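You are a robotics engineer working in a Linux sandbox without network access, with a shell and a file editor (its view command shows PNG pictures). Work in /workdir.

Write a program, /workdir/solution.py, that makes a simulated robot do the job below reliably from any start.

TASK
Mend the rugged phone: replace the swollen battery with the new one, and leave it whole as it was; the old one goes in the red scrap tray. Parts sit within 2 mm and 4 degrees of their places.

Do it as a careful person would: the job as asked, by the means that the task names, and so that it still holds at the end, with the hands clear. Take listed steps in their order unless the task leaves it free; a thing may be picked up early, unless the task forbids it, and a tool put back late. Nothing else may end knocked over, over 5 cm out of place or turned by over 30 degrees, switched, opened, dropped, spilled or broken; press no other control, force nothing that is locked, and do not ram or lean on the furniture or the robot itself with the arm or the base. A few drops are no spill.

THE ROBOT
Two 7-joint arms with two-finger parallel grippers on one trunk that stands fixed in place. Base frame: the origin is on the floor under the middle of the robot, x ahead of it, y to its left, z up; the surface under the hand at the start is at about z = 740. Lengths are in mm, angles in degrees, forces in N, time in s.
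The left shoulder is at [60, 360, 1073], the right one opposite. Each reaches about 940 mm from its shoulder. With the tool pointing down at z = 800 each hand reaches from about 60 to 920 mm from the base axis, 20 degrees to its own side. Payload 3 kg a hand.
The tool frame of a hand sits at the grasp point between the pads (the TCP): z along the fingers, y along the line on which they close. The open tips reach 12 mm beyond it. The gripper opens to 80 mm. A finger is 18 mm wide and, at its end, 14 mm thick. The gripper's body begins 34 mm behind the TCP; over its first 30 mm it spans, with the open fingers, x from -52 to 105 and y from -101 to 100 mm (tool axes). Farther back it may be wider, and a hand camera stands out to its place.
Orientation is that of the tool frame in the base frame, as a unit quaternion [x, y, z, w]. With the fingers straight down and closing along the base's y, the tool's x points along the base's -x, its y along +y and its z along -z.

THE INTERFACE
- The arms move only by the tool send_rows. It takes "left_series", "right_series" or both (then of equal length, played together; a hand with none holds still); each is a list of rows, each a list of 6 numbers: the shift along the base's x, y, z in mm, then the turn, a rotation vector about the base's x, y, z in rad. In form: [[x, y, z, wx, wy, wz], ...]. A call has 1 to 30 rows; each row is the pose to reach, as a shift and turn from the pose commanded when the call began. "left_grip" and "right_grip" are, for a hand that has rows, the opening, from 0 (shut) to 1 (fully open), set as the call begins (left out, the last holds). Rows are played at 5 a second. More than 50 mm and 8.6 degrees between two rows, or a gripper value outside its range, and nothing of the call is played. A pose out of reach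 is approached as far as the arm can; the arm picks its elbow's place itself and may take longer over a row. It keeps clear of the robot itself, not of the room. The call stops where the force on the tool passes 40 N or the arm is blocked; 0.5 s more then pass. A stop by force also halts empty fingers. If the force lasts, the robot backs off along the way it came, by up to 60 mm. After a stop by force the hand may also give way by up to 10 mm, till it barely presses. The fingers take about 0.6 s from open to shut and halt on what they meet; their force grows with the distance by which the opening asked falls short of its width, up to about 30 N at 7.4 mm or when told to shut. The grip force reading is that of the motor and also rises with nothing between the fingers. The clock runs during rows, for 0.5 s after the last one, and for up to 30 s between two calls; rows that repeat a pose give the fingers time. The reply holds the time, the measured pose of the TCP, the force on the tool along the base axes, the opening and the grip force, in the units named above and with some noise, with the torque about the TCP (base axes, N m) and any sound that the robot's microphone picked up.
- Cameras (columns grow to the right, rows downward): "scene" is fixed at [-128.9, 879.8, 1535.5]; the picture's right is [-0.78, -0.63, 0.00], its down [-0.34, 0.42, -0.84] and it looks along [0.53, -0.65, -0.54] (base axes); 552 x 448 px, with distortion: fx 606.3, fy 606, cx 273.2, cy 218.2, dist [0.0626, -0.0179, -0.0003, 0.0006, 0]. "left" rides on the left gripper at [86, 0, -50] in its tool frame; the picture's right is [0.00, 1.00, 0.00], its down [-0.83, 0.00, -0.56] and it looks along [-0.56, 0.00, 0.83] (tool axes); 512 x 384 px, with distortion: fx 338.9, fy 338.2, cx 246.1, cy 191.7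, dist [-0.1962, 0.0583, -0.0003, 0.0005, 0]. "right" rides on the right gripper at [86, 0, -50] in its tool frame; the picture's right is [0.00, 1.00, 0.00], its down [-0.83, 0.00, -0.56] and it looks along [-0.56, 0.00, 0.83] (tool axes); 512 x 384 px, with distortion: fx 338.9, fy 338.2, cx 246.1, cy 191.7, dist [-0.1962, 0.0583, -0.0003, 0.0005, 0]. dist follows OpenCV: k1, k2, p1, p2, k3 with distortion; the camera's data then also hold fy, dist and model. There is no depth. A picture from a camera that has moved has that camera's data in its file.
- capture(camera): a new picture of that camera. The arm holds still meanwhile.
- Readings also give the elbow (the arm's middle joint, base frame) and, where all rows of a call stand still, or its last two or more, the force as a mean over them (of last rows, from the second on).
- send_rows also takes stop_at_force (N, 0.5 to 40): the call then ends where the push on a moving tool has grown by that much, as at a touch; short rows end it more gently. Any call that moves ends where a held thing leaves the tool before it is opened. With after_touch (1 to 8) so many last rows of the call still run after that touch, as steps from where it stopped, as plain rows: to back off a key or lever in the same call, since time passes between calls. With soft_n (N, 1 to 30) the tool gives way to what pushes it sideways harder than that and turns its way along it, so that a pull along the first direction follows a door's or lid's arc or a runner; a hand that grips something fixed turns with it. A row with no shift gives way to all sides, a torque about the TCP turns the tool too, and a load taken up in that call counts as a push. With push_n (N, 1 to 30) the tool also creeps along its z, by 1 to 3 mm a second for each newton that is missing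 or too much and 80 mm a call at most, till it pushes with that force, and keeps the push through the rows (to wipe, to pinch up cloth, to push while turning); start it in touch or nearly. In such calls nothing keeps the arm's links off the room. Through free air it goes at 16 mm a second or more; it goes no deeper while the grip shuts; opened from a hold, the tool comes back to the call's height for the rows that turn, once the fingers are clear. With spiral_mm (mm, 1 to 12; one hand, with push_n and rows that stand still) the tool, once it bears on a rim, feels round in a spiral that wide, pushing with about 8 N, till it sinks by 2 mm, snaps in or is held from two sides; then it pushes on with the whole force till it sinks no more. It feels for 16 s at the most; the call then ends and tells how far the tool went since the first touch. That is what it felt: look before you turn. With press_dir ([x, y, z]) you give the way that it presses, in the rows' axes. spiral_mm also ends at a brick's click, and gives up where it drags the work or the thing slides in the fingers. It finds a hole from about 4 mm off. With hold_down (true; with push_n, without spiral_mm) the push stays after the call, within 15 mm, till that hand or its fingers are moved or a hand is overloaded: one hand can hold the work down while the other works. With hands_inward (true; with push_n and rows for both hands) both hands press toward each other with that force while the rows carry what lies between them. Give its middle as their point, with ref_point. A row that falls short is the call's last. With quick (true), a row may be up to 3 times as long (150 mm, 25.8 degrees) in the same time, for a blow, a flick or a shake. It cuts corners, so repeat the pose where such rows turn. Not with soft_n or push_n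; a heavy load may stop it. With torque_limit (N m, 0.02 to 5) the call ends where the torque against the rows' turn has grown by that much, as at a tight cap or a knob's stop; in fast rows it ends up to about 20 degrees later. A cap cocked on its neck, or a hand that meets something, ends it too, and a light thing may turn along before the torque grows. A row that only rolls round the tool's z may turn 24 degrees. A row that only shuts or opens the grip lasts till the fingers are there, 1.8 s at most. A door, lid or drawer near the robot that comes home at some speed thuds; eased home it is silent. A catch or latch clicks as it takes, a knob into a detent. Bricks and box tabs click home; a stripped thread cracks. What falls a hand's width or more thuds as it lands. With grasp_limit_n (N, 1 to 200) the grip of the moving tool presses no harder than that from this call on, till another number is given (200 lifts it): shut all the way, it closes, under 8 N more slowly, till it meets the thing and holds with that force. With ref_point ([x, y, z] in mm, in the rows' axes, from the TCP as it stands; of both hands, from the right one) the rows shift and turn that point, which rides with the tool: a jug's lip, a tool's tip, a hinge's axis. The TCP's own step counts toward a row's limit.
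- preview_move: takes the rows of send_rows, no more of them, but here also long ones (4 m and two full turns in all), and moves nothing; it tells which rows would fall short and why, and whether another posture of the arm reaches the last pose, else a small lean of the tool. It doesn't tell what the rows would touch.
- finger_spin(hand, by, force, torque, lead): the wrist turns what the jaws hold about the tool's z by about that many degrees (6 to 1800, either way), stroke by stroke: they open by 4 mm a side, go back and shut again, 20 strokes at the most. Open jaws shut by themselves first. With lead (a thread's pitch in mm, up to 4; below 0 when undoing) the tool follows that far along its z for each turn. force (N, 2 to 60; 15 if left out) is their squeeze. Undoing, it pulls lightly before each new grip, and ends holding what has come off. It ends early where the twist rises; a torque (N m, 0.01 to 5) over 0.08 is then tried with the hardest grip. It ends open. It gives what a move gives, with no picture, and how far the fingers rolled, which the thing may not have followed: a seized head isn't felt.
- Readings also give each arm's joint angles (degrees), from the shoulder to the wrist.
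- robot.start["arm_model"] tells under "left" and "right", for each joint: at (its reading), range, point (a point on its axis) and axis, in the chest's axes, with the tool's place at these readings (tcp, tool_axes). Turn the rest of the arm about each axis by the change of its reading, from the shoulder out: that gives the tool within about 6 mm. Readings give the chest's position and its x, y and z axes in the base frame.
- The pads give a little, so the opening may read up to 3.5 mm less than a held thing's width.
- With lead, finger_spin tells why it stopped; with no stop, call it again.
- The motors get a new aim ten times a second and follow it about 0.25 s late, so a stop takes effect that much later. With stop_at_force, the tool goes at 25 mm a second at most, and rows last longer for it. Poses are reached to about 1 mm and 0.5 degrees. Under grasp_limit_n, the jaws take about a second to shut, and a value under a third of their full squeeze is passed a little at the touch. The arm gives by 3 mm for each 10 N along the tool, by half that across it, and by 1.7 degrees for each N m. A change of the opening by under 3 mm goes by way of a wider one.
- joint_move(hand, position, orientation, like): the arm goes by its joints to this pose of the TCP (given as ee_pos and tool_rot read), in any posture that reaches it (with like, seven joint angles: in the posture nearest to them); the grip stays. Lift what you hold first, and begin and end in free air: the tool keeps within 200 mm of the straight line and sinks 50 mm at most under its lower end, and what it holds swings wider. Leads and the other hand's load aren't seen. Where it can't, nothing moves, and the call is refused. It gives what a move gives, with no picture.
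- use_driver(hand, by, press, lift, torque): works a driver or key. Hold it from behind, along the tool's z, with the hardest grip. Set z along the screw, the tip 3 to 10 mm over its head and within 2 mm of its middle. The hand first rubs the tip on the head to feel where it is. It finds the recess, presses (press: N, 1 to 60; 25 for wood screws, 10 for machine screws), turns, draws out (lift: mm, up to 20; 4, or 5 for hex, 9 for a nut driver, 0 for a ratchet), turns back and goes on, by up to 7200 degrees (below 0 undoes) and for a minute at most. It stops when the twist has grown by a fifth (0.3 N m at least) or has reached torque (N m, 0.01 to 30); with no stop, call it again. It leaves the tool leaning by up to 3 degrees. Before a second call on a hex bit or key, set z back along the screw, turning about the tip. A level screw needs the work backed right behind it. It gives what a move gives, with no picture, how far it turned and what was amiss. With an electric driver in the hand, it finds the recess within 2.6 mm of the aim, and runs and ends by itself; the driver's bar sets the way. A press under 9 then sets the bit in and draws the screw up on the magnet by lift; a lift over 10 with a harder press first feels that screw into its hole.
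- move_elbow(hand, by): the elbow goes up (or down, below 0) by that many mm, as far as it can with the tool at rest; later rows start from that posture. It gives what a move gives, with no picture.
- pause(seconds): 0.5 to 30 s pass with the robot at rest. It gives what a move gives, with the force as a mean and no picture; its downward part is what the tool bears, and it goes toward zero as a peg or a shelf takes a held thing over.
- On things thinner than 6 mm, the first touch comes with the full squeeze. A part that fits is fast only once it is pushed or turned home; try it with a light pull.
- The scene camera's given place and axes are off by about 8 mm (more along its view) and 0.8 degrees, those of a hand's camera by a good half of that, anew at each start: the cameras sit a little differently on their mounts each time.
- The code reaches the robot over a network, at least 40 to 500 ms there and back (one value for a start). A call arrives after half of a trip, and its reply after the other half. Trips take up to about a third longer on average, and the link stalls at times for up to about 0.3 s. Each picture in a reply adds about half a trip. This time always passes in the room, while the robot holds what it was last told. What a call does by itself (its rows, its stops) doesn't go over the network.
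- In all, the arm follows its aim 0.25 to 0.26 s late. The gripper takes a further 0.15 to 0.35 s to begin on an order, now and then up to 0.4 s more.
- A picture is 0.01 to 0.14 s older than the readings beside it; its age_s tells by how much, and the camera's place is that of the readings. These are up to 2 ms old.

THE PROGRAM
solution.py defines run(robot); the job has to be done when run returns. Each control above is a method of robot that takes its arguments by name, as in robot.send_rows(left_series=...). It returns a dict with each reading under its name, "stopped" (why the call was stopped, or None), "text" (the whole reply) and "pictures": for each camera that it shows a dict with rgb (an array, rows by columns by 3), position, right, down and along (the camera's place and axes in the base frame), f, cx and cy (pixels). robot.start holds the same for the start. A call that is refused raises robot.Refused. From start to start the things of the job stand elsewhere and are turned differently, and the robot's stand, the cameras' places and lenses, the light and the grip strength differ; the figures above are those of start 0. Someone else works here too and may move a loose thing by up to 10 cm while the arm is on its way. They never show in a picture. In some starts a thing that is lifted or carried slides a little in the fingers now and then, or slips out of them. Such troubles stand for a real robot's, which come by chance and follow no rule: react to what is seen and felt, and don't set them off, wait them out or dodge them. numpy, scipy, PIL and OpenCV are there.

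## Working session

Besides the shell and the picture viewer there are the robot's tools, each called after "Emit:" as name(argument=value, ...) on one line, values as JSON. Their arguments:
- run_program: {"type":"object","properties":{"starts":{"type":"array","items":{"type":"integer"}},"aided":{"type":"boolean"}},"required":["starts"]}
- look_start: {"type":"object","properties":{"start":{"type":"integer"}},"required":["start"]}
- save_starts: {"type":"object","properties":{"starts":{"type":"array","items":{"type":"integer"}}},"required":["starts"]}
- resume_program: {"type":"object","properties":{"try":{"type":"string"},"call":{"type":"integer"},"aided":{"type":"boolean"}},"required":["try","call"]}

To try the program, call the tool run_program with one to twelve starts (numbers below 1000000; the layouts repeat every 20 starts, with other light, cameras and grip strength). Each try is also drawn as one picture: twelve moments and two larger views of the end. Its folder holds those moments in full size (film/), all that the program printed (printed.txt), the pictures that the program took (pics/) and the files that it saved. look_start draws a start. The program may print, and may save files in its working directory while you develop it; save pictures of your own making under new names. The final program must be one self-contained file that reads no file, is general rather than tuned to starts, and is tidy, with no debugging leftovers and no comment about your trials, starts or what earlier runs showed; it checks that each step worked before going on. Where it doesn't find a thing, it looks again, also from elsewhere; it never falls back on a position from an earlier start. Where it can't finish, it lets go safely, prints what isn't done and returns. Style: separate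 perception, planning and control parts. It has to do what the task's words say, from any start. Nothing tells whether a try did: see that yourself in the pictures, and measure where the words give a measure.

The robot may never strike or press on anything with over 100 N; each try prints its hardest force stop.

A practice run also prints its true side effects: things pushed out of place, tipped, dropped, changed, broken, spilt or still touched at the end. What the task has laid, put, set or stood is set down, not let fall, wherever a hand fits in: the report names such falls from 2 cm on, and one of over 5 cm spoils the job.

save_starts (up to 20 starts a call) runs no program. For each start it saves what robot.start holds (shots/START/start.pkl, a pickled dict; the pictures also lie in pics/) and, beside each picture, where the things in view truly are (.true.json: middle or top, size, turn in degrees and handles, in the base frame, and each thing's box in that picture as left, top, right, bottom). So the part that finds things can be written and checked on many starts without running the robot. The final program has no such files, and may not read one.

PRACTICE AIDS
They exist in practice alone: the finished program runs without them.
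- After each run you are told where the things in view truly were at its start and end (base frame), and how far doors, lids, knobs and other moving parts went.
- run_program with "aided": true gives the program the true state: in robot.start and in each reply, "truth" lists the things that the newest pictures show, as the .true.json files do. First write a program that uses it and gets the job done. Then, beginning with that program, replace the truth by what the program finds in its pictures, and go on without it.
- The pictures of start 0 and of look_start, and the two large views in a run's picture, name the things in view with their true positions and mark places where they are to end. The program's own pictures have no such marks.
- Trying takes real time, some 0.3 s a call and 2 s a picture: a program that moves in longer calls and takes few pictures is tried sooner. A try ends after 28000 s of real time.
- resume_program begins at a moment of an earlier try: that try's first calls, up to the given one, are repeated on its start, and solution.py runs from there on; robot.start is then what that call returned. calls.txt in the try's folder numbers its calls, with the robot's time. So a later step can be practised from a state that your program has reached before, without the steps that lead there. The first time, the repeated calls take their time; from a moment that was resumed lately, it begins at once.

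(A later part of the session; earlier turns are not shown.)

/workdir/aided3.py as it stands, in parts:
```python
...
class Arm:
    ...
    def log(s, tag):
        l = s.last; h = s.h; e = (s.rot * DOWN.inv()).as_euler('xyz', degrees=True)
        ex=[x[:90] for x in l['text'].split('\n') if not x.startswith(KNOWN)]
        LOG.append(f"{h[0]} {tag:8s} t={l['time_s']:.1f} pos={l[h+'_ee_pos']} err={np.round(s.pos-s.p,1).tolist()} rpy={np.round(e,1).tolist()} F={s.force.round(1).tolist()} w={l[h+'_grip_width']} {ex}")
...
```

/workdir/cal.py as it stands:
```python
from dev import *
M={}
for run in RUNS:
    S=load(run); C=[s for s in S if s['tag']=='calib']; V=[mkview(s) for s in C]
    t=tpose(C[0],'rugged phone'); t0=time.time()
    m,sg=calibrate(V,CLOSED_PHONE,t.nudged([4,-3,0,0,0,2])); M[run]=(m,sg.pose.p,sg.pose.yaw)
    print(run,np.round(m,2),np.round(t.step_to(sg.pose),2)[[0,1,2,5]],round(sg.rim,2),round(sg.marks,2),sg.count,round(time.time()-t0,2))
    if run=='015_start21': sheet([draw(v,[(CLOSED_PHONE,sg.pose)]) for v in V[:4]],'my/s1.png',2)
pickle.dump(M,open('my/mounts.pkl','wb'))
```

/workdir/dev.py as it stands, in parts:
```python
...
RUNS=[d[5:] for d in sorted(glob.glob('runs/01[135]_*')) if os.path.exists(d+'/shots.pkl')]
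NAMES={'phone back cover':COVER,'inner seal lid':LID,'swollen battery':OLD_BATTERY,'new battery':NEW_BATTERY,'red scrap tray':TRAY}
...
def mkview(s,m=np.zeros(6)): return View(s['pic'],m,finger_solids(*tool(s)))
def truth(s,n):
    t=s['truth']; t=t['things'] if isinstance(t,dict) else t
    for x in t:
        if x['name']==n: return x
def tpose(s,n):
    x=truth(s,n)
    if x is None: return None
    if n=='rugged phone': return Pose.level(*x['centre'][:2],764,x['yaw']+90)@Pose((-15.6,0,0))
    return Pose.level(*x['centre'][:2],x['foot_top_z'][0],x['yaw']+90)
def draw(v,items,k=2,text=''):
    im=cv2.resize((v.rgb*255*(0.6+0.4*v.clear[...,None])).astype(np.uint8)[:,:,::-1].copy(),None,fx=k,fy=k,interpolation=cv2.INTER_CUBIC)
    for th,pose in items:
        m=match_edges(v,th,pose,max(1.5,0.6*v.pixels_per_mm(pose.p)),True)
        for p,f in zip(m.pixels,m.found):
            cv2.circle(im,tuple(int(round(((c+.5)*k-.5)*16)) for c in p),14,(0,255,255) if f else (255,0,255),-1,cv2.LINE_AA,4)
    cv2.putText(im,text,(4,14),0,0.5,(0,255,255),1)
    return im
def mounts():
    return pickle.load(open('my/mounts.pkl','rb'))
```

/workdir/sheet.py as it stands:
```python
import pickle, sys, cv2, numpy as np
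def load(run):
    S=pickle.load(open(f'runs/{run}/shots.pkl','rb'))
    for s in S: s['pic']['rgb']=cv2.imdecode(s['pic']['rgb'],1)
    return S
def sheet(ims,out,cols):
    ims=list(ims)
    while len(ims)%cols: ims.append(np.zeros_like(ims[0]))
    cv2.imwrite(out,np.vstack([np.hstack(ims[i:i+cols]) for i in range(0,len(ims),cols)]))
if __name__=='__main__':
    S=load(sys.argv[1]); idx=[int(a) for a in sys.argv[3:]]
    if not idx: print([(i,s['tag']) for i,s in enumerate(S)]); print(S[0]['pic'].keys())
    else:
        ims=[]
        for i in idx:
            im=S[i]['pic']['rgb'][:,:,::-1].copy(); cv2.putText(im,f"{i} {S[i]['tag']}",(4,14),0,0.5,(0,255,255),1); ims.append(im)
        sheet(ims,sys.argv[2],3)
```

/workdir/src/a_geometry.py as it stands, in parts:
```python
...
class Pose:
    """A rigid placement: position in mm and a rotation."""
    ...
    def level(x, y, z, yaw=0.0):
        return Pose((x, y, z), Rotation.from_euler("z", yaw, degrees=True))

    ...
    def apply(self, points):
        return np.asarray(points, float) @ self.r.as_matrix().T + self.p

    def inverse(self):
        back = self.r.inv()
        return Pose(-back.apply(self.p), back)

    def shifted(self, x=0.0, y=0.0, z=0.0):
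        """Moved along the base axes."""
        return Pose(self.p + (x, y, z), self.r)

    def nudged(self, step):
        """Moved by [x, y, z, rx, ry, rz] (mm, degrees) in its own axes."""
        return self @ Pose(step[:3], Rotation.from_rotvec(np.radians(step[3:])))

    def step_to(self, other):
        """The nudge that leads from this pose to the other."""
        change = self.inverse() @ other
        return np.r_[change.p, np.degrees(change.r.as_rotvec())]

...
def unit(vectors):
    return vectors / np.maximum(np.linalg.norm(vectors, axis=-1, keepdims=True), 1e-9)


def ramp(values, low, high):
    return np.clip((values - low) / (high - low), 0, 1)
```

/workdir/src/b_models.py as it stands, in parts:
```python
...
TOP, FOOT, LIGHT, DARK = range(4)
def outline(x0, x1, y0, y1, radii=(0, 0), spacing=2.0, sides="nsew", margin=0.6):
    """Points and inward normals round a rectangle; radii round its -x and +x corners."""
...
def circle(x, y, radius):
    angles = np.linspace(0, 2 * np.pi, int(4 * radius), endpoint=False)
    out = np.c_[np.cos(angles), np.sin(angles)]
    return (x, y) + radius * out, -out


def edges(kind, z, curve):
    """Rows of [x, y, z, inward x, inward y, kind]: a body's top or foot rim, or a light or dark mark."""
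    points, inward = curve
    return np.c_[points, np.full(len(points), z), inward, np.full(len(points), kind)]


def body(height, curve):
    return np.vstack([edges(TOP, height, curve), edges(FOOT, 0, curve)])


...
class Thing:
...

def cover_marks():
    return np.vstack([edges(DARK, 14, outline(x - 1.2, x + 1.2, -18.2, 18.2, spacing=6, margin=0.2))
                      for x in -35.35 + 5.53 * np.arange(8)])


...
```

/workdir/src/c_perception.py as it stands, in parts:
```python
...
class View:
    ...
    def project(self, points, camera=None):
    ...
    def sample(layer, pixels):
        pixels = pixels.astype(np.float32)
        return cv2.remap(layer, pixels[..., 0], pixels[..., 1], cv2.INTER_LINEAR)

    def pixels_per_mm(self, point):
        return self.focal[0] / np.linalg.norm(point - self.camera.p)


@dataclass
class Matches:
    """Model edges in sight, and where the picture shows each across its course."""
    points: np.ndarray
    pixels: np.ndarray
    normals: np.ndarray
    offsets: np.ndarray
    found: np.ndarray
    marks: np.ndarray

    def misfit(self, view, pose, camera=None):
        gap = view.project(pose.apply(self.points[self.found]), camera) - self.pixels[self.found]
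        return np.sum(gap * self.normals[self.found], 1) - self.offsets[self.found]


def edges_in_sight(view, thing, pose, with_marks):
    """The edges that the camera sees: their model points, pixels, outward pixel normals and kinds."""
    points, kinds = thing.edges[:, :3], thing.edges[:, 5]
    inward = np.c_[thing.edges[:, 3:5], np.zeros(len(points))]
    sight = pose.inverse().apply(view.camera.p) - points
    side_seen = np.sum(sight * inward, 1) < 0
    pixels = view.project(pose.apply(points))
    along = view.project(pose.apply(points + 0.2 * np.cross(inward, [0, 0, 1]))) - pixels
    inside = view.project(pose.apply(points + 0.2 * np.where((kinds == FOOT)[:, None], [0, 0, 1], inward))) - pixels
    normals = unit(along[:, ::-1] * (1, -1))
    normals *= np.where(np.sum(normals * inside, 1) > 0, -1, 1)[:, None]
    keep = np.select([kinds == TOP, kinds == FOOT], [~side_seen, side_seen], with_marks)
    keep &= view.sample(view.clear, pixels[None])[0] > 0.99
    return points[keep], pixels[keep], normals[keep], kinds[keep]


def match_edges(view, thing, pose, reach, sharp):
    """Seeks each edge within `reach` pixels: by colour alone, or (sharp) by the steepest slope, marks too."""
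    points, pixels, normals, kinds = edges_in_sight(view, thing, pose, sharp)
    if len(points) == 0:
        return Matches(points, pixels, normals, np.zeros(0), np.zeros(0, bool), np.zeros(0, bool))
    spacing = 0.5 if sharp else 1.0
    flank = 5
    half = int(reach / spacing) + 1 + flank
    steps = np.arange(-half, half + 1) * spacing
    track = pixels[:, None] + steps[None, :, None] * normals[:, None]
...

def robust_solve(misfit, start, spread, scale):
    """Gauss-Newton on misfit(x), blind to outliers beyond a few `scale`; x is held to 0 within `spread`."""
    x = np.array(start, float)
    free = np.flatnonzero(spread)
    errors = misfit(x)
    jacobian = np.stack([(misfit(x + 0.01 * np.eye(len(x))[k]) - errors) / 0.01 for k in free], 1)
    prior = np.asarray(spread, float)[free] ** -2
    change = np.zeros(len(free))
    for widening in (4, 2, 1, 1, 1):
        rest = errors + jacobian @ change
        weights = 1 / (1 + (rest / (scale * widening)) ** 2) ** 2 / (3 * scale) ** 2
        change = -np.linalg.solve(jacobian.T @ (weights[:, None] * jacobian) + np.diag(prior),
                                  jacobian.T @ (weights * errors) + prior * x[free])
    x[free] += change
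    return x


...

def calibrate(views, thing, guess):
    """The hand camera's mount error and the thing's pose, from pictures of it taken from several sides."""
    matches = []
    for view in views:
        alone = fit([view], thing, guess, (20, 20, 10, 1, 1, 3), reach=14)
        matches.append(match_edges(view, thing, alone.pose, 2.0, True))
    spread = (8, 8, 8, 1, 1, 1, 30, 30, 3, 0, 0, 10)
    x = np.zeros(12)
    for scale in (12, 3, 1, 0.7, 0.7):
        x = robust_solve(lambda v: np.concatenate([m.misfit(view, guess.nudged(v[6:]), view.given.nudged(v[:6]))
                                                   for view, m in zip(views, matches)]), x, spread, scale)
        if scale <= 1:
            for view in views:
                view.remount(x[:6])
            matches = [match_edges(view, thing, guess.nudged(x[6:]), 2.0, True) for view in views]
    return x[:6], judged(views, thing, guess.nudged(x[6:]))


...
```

View /workdir/my/s1.png

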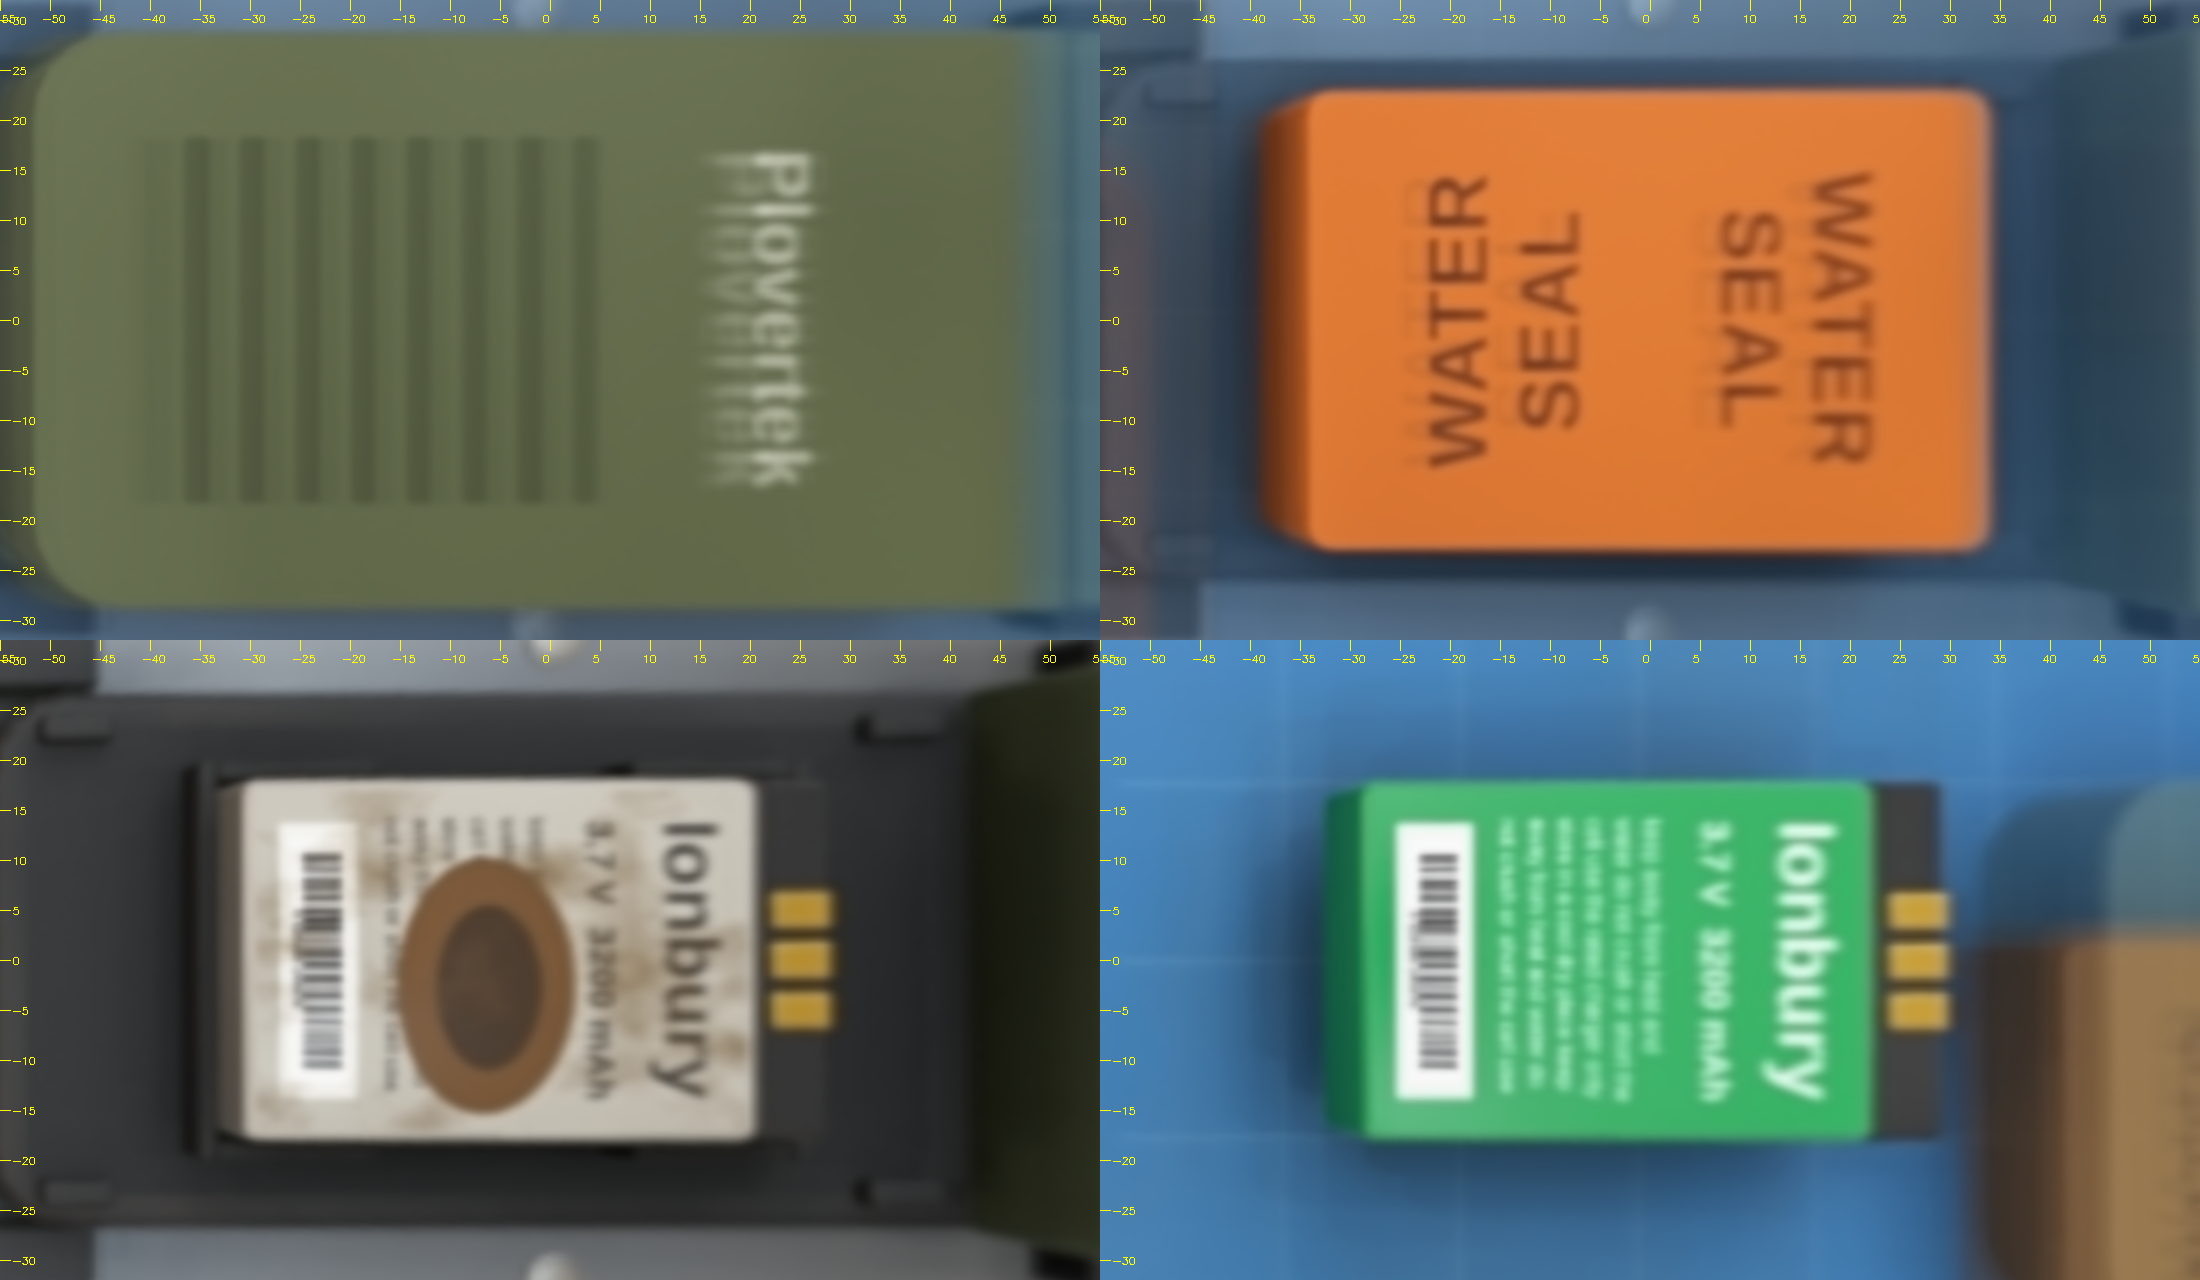

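View /workdir/my/s2.png

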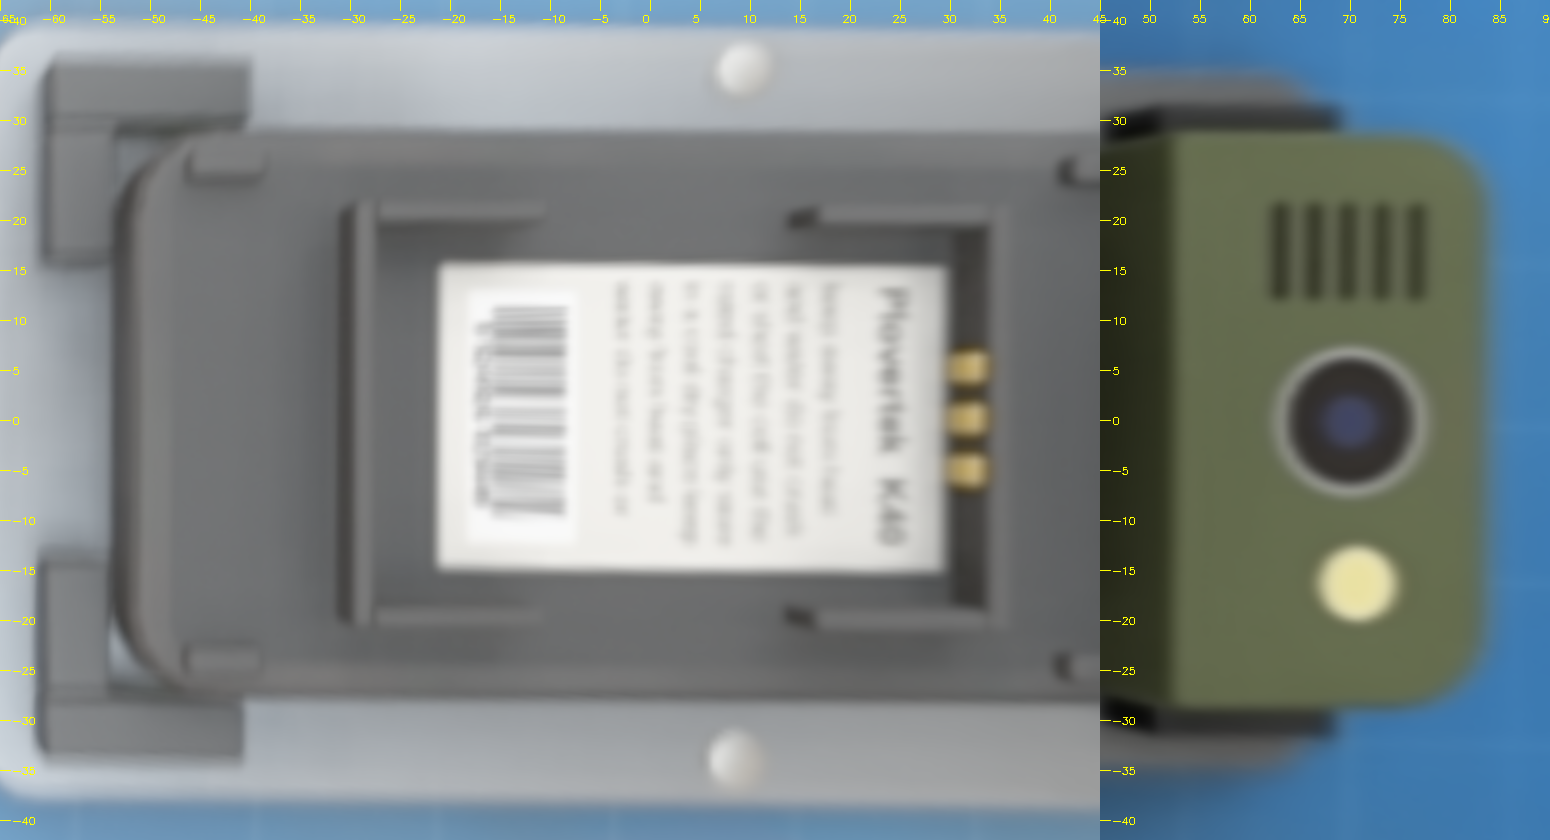

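```bash
cd /workdir; python - <<'E'
s=open('src/b_models.py').read()
i=s.index('def cover_marks')
s=s[:i]+'''def patches(kind, z, boxes, **how):
    return np.vstack([edges(kind, z, outline(*box, margin=0.2, **how)) for box in boxes])


RIBS = patches(DARK, 14, [(x - 1.2, x + 1.2, -18.2, 18.2) for x in -35.35 + 5.53 * np.arange(8)], spacing=6)
HEAD_MARKS = np.vstack([
    edges(LIGHT, 14, circle(70.4, -16.4, 3.75)), edges(DARK, 14, circle(69.8, 0, 6.3)),
    patches(DARK, 14, [(x - 0.9, x + 0.9, 12, 21.8) for x in 62.8 + 3.4 * np.arange(5)], spacing=3, sides="we")])
CELL = np.vstack([edges(TOP, 9, outline(-29, 22.1, -18, 18, (2, 0))),
                  edges(FOOT, 0, outline(-29, 22.1, -18, 18, (2, 0), sides="wns")),
                  patches(LIGHT, 9, [(23.7, 29.9, y - 1.9, y + 1.9) for y in (-5, 0, 5)], spacing=1.8, sides="wns"),
                  patches(LIGHT, 9, [(-25.5, -17.7, -14, 14)], spacing=3, sides="wns")])

COVER = Thing("back cover", "olive", (103, 58, 14), np.vstack([body(14, outline(-51.5, 51.5, -29, 29, (9, 0))), RIBS]))
LID = Thing("seal lid", "orange", (68, 46, 12), body(12, outline(-34, 34, -23, 23, (3, 3))), symmetric=True)
NEW_BATTERY = Thing("new battery", "green", (58, 36, 9), CELL)
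OLD_BATTERY = Thing("swollen battery", "pale", (58, 36, 9), CELL)
TRAY = Thing("scrap tray", "red", (84, 100, 22), body(22, outline(-42, 42, -50, 50, (8, 8), 3)), symmetric=True)
CLOSED_PHONE = Thing("phone", "olive", (136, 58, 14),
                     np.vstack([body(14, outline(-51.3, 83.6, -29, 29, (9, 9))), RIBS + [0.2, 0, 0, 0, 0, 0], HEAD_MARKS]))
OPEN_PHONE = Thing("phone", "olive", (136, 58, 14),
                   np.vstack([body(14, outline(52.6, 83.6, -29, 29, (0, 9))), HEAD_MARKS,
                              edges(DARK, 0, outline(-38, 45, -28.6, 28.6, sides="ns"))]))
'''
open('src/b_models.py','w').write(s)
s=open('src/c_perception.py').read()
i=s.index('@dataclass\nclass Matches'); j=s.index('def robust_solve')
s=s[:i]+'''@dataclass
class Matches:
    """Model edges in sight, and how far across its course (pixels, outward) the picture shows each."""
    edges: np.ndarray
    pixels: np.ndarray
    normals: np.ndarray
    offsets: np.ndarray
    found: np.ndarray

    def misfit(self, view, pose, camera=None):
        gap = view.project(pose.apply(self.edges[self.found, :3]), camera) - self.pixels[self.found]
        return np.sum(gap * self.normals[self.found], 1) - self.offsets[self.found]


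def edges_in_sight(view, model, pose):
    """The edges that the camera sees, their pixels and outward normals, and whether a side face adjoins."""
    points, foot = model[:, :3], model[:, 5] == FOOT
    inward = np.c_[model[:, 3:5], np.zeros(len(points))]
    side_seen = np.sum((pose.inverse().apply(view.camera.p) - points) * inward, 1) < 0
    pixels = view.project(pose.apply(points))
    along = view.project(pose.apply(points + 0.2 * np.cross(inward, [0, 0, 1]))) - pixels
    inside = view.project(pose.apply(points + 0.2 * np.where(foot[:, None], [0, 0, 1], inward))) - pixels
    normals = unit(along[:, ::-1] * (1, -1))
    normals *= np.where(np.sum(normals * inside, 1) > 0, -1, 1)[:, None]
    keep = (side_seen | ~foot) & (view.sample(view.clear, pixels[None])[0] > 0.99)
    return model[keep], pixels[keep], normals[keep], side_seen[keep]


def profiles(view, layer, pixels, normals, steps):
    """A layer's values across each edge, averaged over a short stretch along it."""
    track = pixels[:, None] + steps[None, :, None] * normals[:, None]
    beside = 1.2 * normals[:, None, ::-1] * (1, -1)
    return sum(view.sample(layer, track + k * beside) for k in (-1, 0, 1)) / 3


def best_peaks(score, steps, least):
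    """Each row's highest peak, near ones preferred: its place between the steps, and whether there is one."""
    peak = (score[:, 1:-1] >= score[:, :-2]) & (score[:, 1:-1] >= score[:, 2:]) & (score[:, 1:-1] > least)
    peak &= (score[:, :-2] != 0) & (score[:, 2:] != 0)
    best = np.argmax(score[:, 1:-1] * peak * np.exp(-0.5 * (steps[1:-1] / steps[-1]) ** 2), 1)
    rows = np.arange(len(score))
    before, at, after = (score[rows, best + k] for k in range(3))
    between = np.clip(0.5 * (before - after) / np.minimum(before - 2 * at + after, -1e-6), -0.5, 0.5)
    return steps[best + 1] + between * (steps[1] - steps[0]), peak[rows, best]


def match_paint(view, thing, pose, reach):
    """Where the thing's colour ends, within `reach` pixels of its top rim. On a side face it may end anywhere."""
    seen, pixels, normals, side_seen = edges_in_sight(view, thing.edges[thing.edges[:, 5] == TOP], pose)
    if len(seen) == 0:
        return Matches(seen, pixels, normals, np.zeros(0), np.zeros(0, bool))
    side = np.sum((view.project(pose.apply(seen[:, :3] * (1, 1, 0))) - pixels) * normals, 1) * side_seen
    flank = 5
    steps = np.arange(-int(reach) - 1 - flank, int(reach) + 2 + flank, dtype=float)
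    paint = profiles(view, view.paint(thing.paint), pixels, normals, steps)
    clear = profiles(view, view.clear, pixels, normals, steps) > 0.99
    drop = cv2.filter2D(paint, -1, np.sign(np.arange(flank, -flank - 1, -1))[None] / flank)
    score = drop[:, flank:-flank] * (clear[:, :-2 * flank] & clear[:, 2 * flank:])
    offsets, found = best_peaks(score, steps[flank:-flank], 0.3)
    on_side = (offsets > 0) & (offsets < side)
    return Matches(seen, pixels, normals, offsets - side * (offsets > 0), found & ~on_side)


def match_slopes(view, thing, pose, reach):
    """Where the picture changes most steeply, within `reach` pixels of each rim and mark."""
    seen, pixels, normals, side_seen = edges_in_sight(view, thing.edges, pose)
    if len(seen) == 0:
        return Matches(seen, pixels, normals, np.zeros(0), np.zeros(0, bool))
    flank, kinds = 5, seen[:, 5:]
    half = int(2 * reach) + 1 + flank
    steps = np.arange(-half, half + 1) / 2
    paint = profiles(view, view.paint(thing.paint), pixels, normals, steps)
    clear = profiles(view, view.clear, pixels, normals, steps) > 0.99
    shade = np.log(profiles(view, view.rgb, pixels, normals, steps) + 0.15)
    slope = shade[:, flank - 2:-flank - 2] - shade[:, flank + 2:-flank + 2]
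    inner, outer = paint[:, :-2 * flank], paint[:, 2 * flank:]
    crease = (kinds == TOP) & side_seen[:, None]
    rim = np.linalg.norm(slope, axis=2) * ramp(inner - outer * ~crease, 0.1, 0.35)
    score = np.select([kinds == LIGHT, kinds == DARK], [0.58 * slope.sum(2), -0.58 * slope.sum(2)], rim)
    offsets, found = best_peaks(score * (clear[:, :-2 * flank] & clear[:, 2 * flank:]), steps[flank:-flank], 0.04)
    return Matches(seen, pixels, normals, offsets, found)


'''+s[j:]
i=s.index('@dataclass\nclass Sighting'); j=s.index('def calibrate')
s=s[:i]+'''@dataclass
class Sighting:
    """A fitted pose, and the share of the model's edges that the pictures confirm there."""
    pose: Pose
    quality: float


# How far a pose may differ from its guess: x, y, z in mm and turns about them in degrees; 0 is fixed.
LYING = (20, 20, 0, 0, 0, 20)
LOOSE = (20, 20, 10, 15, 15, 20)
GRIPPED = (6, 0.5, 8, 0.7, 8, 0.7)


def fit(views, thing, guess, spread=LYING, reach=6.0):
    """Draws a guessed pose, good to `reach` mm, onto the edges in one or more pictures."""
    step = np.zeros(6)
    stages = [(match_paint, mm) for mm in (reach, reach, reach / 2, reach / 2) if mm > 2]
    stages += [(match_slopes, min(mm, reach)) for mm in (2.4, 1.5, 1.0, 0.6)]
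    for match, mm in stages:
        pose = guess.nudged(step)
        spans = [max(mm * view.pixels_per_mm(pose.p), 2.0) for view in views]
        matches = [match(view, thing, pose, span) for view, span in zip(views, spans)]
        if sum(m.found.sum() for m in matches) < 8:
            return Sighting(pose, 0.0)
        step = robust_solve(lambda x: np.concatenate([m.misfit(view, guess.nudged(x))
                                                      for view, m in zip(views, matches)]),
                            step, spread, 0.3 * np.mean(spans))
    return judged(views, thing, guess.nudged(step))


def judged(views, thing, pose):
    agrees = []
    for view in views:
        span = max(0.4 * view.pixels_per_mm(pose.p), 1.0)
        matches = match_slopes(view, thing, pose, 2 * span)
        agrees += list(matches.found & (abs(matches.offsets) < span))
    return Sighting(pose, sum(agrees) / max(len(agrees), 40))


'''+s[j:]
s=s.replace('match_edges(view, thing, alone.pose, 2.0, True)','match_slopes(view, thing, alone.pose, 2.0)').replace('match_edges(view, thing, guess.nudged(x[6:]), 2.0, True)','match_slopes(view, thing, guess.nudged(x[6:]), 2.0)')
open('src/c_perception.py','w').write(s)
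s=open('dev.py').read()
s=s.replace("m=match_edges(v,th,pose,max(1.5,0.6*v.pixels_per_mm(pose.p)),True)","sp=max(1.,0.4*v.pixels_per_mm(pose.p)); m=match_slopes(v,th,pose,2*sp); m.found&=abs(m.offsets)<sp")
open('dev.py','w').write(s)
s=open('cal.py').read().replace("round(sg.rim,2),round(sg.marks,2),sg.count","round(sg.quality,2)")
open('cal.py','w').write(s)
E
cat > resid.py <<'E'
from dev import *
import collections
M=mounts(); R=collections.defaultdict(list); dev=collections.defaultdict(list)
def rec(key,v,th,pose):
    m=match_slopes(v,th,pose,max(2,0.9*v.pixels_per_mm(pose.p)))
    for e,n,o,f,px in zip(m.edges,m.normals,m.offsets,m.found,m.pixels):
        out=-np.r_[e[3:5],0]; g=(v.project(pose.apply(e[:3]+0.1*out))-px)@n/0.1
        if abs(g)<0.3: continue
        if abs(e[3])>0.999: k=f'x={e[0]:.1f}{"-" if e[3]>0 else "+"}'
        elif abs(e[4])>0.999: k=f'y={e[1]:.1f}{"-" if e[4]>0 else "+"}'
        else: k=f'r({round(e[0]/20)*20},{round(e[1]/16)*16}){"-" if e[3]>0 else "+"}'
        R[key,'TFLD'[int(e[5])],k].append(o/g if f else np.nan)
for run in RUNS:
    if not run.startswith('015') or run.endswith('38'): continue
    S=load(run); m,pp,py=M[run]; ph=Pose.level(*pp,py); dz=pp[2]-764
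    for i,s in enumerate(S):
        tag=s['tag']
        if tag=='calib': rec('closed',mkview(s,m),CLOSED_PHONE,ph)
        for n,th in NAMES.items():
            if tag in('look '+n,'above '+n) or (tag=='tray' and th is TRAY):
                t=tpose(s,n).shifted(z=dz)
                if truth(s,n)['tilt']>1: continue
                v=mkview(s,m); a=fit([v],th,t,LOOSE); b=fit([v],th,t)
                dev[tag].append(np.r_[t.step_to(b.pose)[[0,1,5]],b.pose.step_to(a.pose),b.quality]); rec(n,v,th,b.pose)
        if tag=='phone' and i>12:
            v=mkview(s,m); b=fit([v],OPEN_PHONE,ph); rec('open',v,OPEN_PHONE,b.pose)
            dev['open'].append(np.r_[ph.step_to(b.pose)[[0,1,5]],np.zeros(6),b.quality])
            if S[i+1]['tag']=='look inner seal lid' and i<20:
                c=fit([v],LID,b.pose); dev['lid seat'].append(np.r_[b.pose.step_to(c.pose),c.quality])
            if S[i+1]['tag']=='look swollen battery' or S[i+1]['tag']=='tray':
                c=fit([v],OLD_BATTERY,b.pose); dev['bat seat'].append(np.r_[b.pose.step_to(c.pose),c.quality])
np.set_printoptions(suppress=True,linewidth=150,precision=2)
for k,d in dev.items(): d=np.array(d); print(f'{k:24}',np.median(d,0),'sd',d.std(0),'minq',d[:,-1].min().round(2))
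if len(sys.argv)>1:
  last=None
  for (key,kind,k),v in sorted(R.items()):
    if len(v)<25: continue
    if (key,kind)!=last: print('\n',key,kind,end=': '); last=(key,kind)
    v=np.array(v); print(f'{k} {np.nanmedian(v):+.2f}({np.isfinite(v).mean():.1f})',end=' ')
E
python cal.py | cut -c1-100 | tail -4; python resid.py 1 2>/dev/null
```

```text
015_start36 [ 1.42 -0.02 -0.96 -0.4   0.63 -0.33] [ 0.47  0.74 -0.43  0.32] 0.96 0.66
015_start38 [-0.91 -0.03 -9.14 -0.53  0.08  0.44] [-1.46 -0.53 -0.83 -0.06] 0.93 0.73
015_start4 [-0.39  1.32 12.5   0.42  0.53 -0.48] [-0.77 -0.33 -1.3   0.56] 0.95 0.71
015_start9 [-2.07  6.42 -2.8  -0.18  0.11  0.22] [-1.28  0.36 -0.49  0.02] 0.93 0.71
look phone back cover    [ 0.01  0.19  0.26 -0.07 -0.    0.2  -0.    0.14  0.01  0.9 ] sd [0.77 0.47 0.52 1.67 0.04 0.22 0.21 0.29 0.03 0.04] minq 0.82
above phone back cover   [ 0.12  0.21  0.25 -0.03  0.01  0.09  0.05 -0.2   0.01  0.85] sd [4.17 0.6  0.5  1.55 0.09 0.24 0.18 0.31 0.11 0.12] minq 0.56
open                     [ 0.06 -0.31  0.22  0.    0.    0.    0.    0.    0.    1.  ] sd [0.3  0.39 0.19 0.   0.   0.   0.   0.   0.   0.02] minq 0.92
lid seat                 [ 0.06 -0.05  0.    0.    0.    0.01  1.  ] sd [0.13 0.08 0.   0.   0.   0.08 0.01] minq 0.95
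look inner seal lid      [-0.26  0.16  0.37 -0.51 -0.02  0.8  -0.09  0.   -0.01  0.96] sd [0.73 0.58 0.52 0.42 0.1  0.78 0.34 0.14 0.12 0.12] minq 0.57
above inner seal lid     [-0.44  0.08  0.41 -0.2  -0.    0.12  0.   -0.23  0.    0.85] sd [0.79 0.63 0.5  0.23 0.03 0.23 0.19 0.18 0.05 0.06] minq 0.8
bat seat                 [ 0.18  0.07  0.    0.    0.   -0.04  0.87] sd [1.77 0.28 0.   0.   0.   0.11 0.14] minq 0.4
tray                     [ 0.32 -0.06  0.32 -0.28  0.02 -0.1   0.25  0.5   0.05  0.76] sd [0.85 0.53 0.52 0.8  0.34 1.17 0.47 0.85 0.08 0.07] minq 0.56
look swollen battery     [-0.08  0.49  0.16 -0.87 -0.01  1.41 -0.05  0.31 -0.    0.85] sd [0.7  0.48 0.62 2.5  0.11 0.6  0.34 0.98 0.16 0.07] minq 0.63
above swollen battery    [-0.    0.55  0.12 -0.87 -0.04  0.6  -0.12 -0.36  0.03  0.76] sd [0.64 0.56 0.61 0.65 0.07 0.29 0.11 0.89 0.05 0.04] minq 0.64
look new battery         [ 0.05  0.37  0.23  0.22 -0.01 -0.25 -0.06 -0.48  0.01  1.  ] sd [0.82 0.62 0.48 0.21 0.04 0.31 0.27 0.24 0.03 0.  ] minq 0.99
above new battery        [-0.13  0.04  0.22 -0.04 -0.01  0.11  0.07 -0.48  0.02  0.92] sd [0.76 0.57 0.5  0.37 0.05 0.34 0.26 0.32 0.11 0.04] minq 0.88

 closed D: r(60,0)- -0.31(1.0) r(80,0)+ -0.37(1.0) x=-0.8+ +0.02(1.0) x=-11.8+ -0.11(1.0) x=-14.2- -0.09(1.0) x=-17.4+ -0.06(1.0) x=-19.8- -0.14(1.0) x=-22.9+ -0.03(1.0) x=-25.3- -0.16(1.0) x=-28.4+ -0.06(1.0) x=-3.2- -0.06(1.0) x=-30.8- -0.01(1.0) x=-33.9+ +0.01(1.0) x=-36.4- -0.04(1.0) x=-6.3+ -0.06(1.0) x=-8.7- -0.10(1.0) x=2.4- -0.11(1.0) x=4.8+ +0.04(1.0) x=61.9- +0.12(0.9) x=63.7+ -0.20(0.9) x=65.3- +0.03(0.9) x=67.1+ -0.19(0.9) x=68.7- +0.05(1.0) x=70.5+ -0.28(0.9) x=72.1- +0.08(1.0) x=73.9+ -0.27(1.0) x=75.5- +0.10(1.0) x=76.1+ -0.44(1.0) x=77.3+ -0.16(1.0) y=-18.2- +0.12(1.0) y=18.2+ +0.04(1.0) 
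 closed F: r(-40,-32)- -0.04(0.9) r(-40,32)- +0.24(1.0) r(-60,-16)- +0.08(0.9) r(-60,16)- +0.08(0.9) x=-51.3- +0.14(1.0) y=-29.0- -0.04(0.9) y=29.0+ +0.06(1.0) 
 closed L: r(60,-16)- -0.12(1.0) r(80,-16)+ +0.09(1.0) r(80,-16)- -0.10(1.0) x=74.2+ +0.11(1.0) 
 closed T: r(-40,-32)- -0.12(1.0) r(-40,32)- +0.03(1.0) r(-60,-16)- -0.06(1.0) r(-60,16)- +0.02(1.0) r(80,-16)+ -0.02(1.0) r(80,-32)+ -0.20(1.0) r(80,16)+ +0.18(1.0) r(80,32)+ +0.09(1.0) x=-51.3- +0.12(1.0) x=83.6+ +0.08(1.0) y=-29.0- -0.01(1.0) y=29.0+ -0.06(1.0) 
 inner seal lid F: x=-34.0- -0.04(0.9) 
 inner seal lid T: x=-34.0- +0.21(1.0) x=34.0+ +0.15(1.0) y=-23.0- +0.09(1.0) y=23.0+ +0.10(1.0) 
 new battery F: x=-29.0- -0.11(1.0) 
 new battery L: x=-25.5- +0.19(1.0) x=23.7- -0.07(1.0) y=-1.9- -0.04(1.0) y=-14.0- -0.10(1.0) y=-3.1+ -0.06(1.0) y=-6.9- +0.00(1.0) y=1.9+ -0.06(1.0) y=14.0+ -0.08(1.0) y=3.1- -0.07(1.0) y=6.9+ +0.00(1.0) 
 new battery T: x=-29.0- +0.24(1.0) x=22.1+ +0.16(1.0) y=-18.0- +0.03(1.0) y=18.0+ +0.02(1.0) 
 open D: r(60,0)- -0.48(1.0) r(80,0)+ -0.22(1.0) x=61.9- +0.01(1.0) x=63.7+ +0.06(1.0) x=65.3- -0.16(1.0) x=67.1+ +0.06(1.0) x=68.7- -0.13(1.0) x=70.5+ +0.01(1.0) x=72.1- -0.12(1.0) x=73.9+ +0.06(1.0) x=75.5- -0.18(1.0) x=76.1+ -0.16(1.0) x=77.3+ +0.35(1.0) y=-28.6- -0.07(1.0) y=28.6+ -0.08(1.0) 
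 open F: x=52.6- -0.03(1.0) 
 open L: r(60,-16)- -0.30(1.0) r(80,-16)+ +0.25(1.0) r(80,-16)- -0.14(1.0) x=74.2+ +0.54(1.0) 
 open T: r(80,-16)+ -0.08(1.0) r(80,-32)+ -0.25(1.0) r(80,16)+ +0.09(1.0) r(80,32)+ -0.05(1.0) x=52.6- +0.47(1.0) x=83.6+ +0.02(1.0) y=-29.0- -0.07(1.0) y=29.0+ -0.14(1.0) 
 phone back cover D: x=-1.0+ +0.11(0.9) x=-12.0+ -0.03(1.0) x=-14.4- -0.12(1.0) x=-17.6+ -0.01(1.0) x=-20.0- -0.10(1.0) x=-23.1+ -0.02(1.0) x=-25.5- -0.15(1.0) x=-28.6+ -0.05(1.0) x=-3.4- -0.14(0.9) x=-31.0- -0.00(1.0) x=-34.1+ -0.00(1.0) x=-36.6- -0.01(1.0) x=-6.5+ +0.03(1.0) x=-8.9- -0.17(1.0) x=2.2- -0.22(0.9) x=4.6+ +0.19(0.9) y=-18.2- +0.15(1.0) y=18.2+ +0.10(1.0) 
 phone back cover F: r(-40,-32)- -0.05(0.5) r(-40,32)- +0.17(0.6) r(-60,-16)- +0.14(0.5) r(-60,16)- +0.25(0.5) x=-51.5- +0.14(0.6) 
 phone back cover T: r(-40,-32)- +0.01(0.9) r(-40,32)- +0.09(0.9) r(-60,-16)- +0.14(0.9) r(-60,16)- +0.23(0.9) x=-51.5- +0.28(0.9) x=51.5+ -0.26(0.5) y=-29.0- -0.03(1.0) y=29.0+ -0.03(1.0) 
 red scrap tray F: x=-42.0- -0.93(0.3) x=42.0+ -0.62(1.0) 
 red scrap tray T: r(-40,-48)- -0.11(1.0) r(-40,48)- -0.04(1.0) r(40,-48)+ -0.60(0.9) r(40,48)+ -0.25(1.0) x=-42.0- -0.07(1.0) x=42.0+ -0.32(1.0) y=-50.0- +0.05(1.0) y=50.0+ +0.04(1.0) 
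 swollen battery F: x=-29.0- -0.23(0.1) 
 swollen battery L: x=-25.5- +0.02(1.0) x=23.7- -0.16(1.0) y=-1.9- -0.02(1.0) y=-14.0- -0.15(1.0) y=-3.1+ -0.06(1.0) y=-6.9- -0.00(1.0) y=1.9+ -0.03(1.0) y=14.0+ -0.17(1.0) y=3.1- -0.06(1.0) y=6.9+ +0.01(1.0) 
 swollen battery T: x=-29.0- +0.46(1.0) x=22.1+ +0.20(0.9) y=-18.0- +0.20(1.0) y=18.0+ +0.15(0.9) 
```

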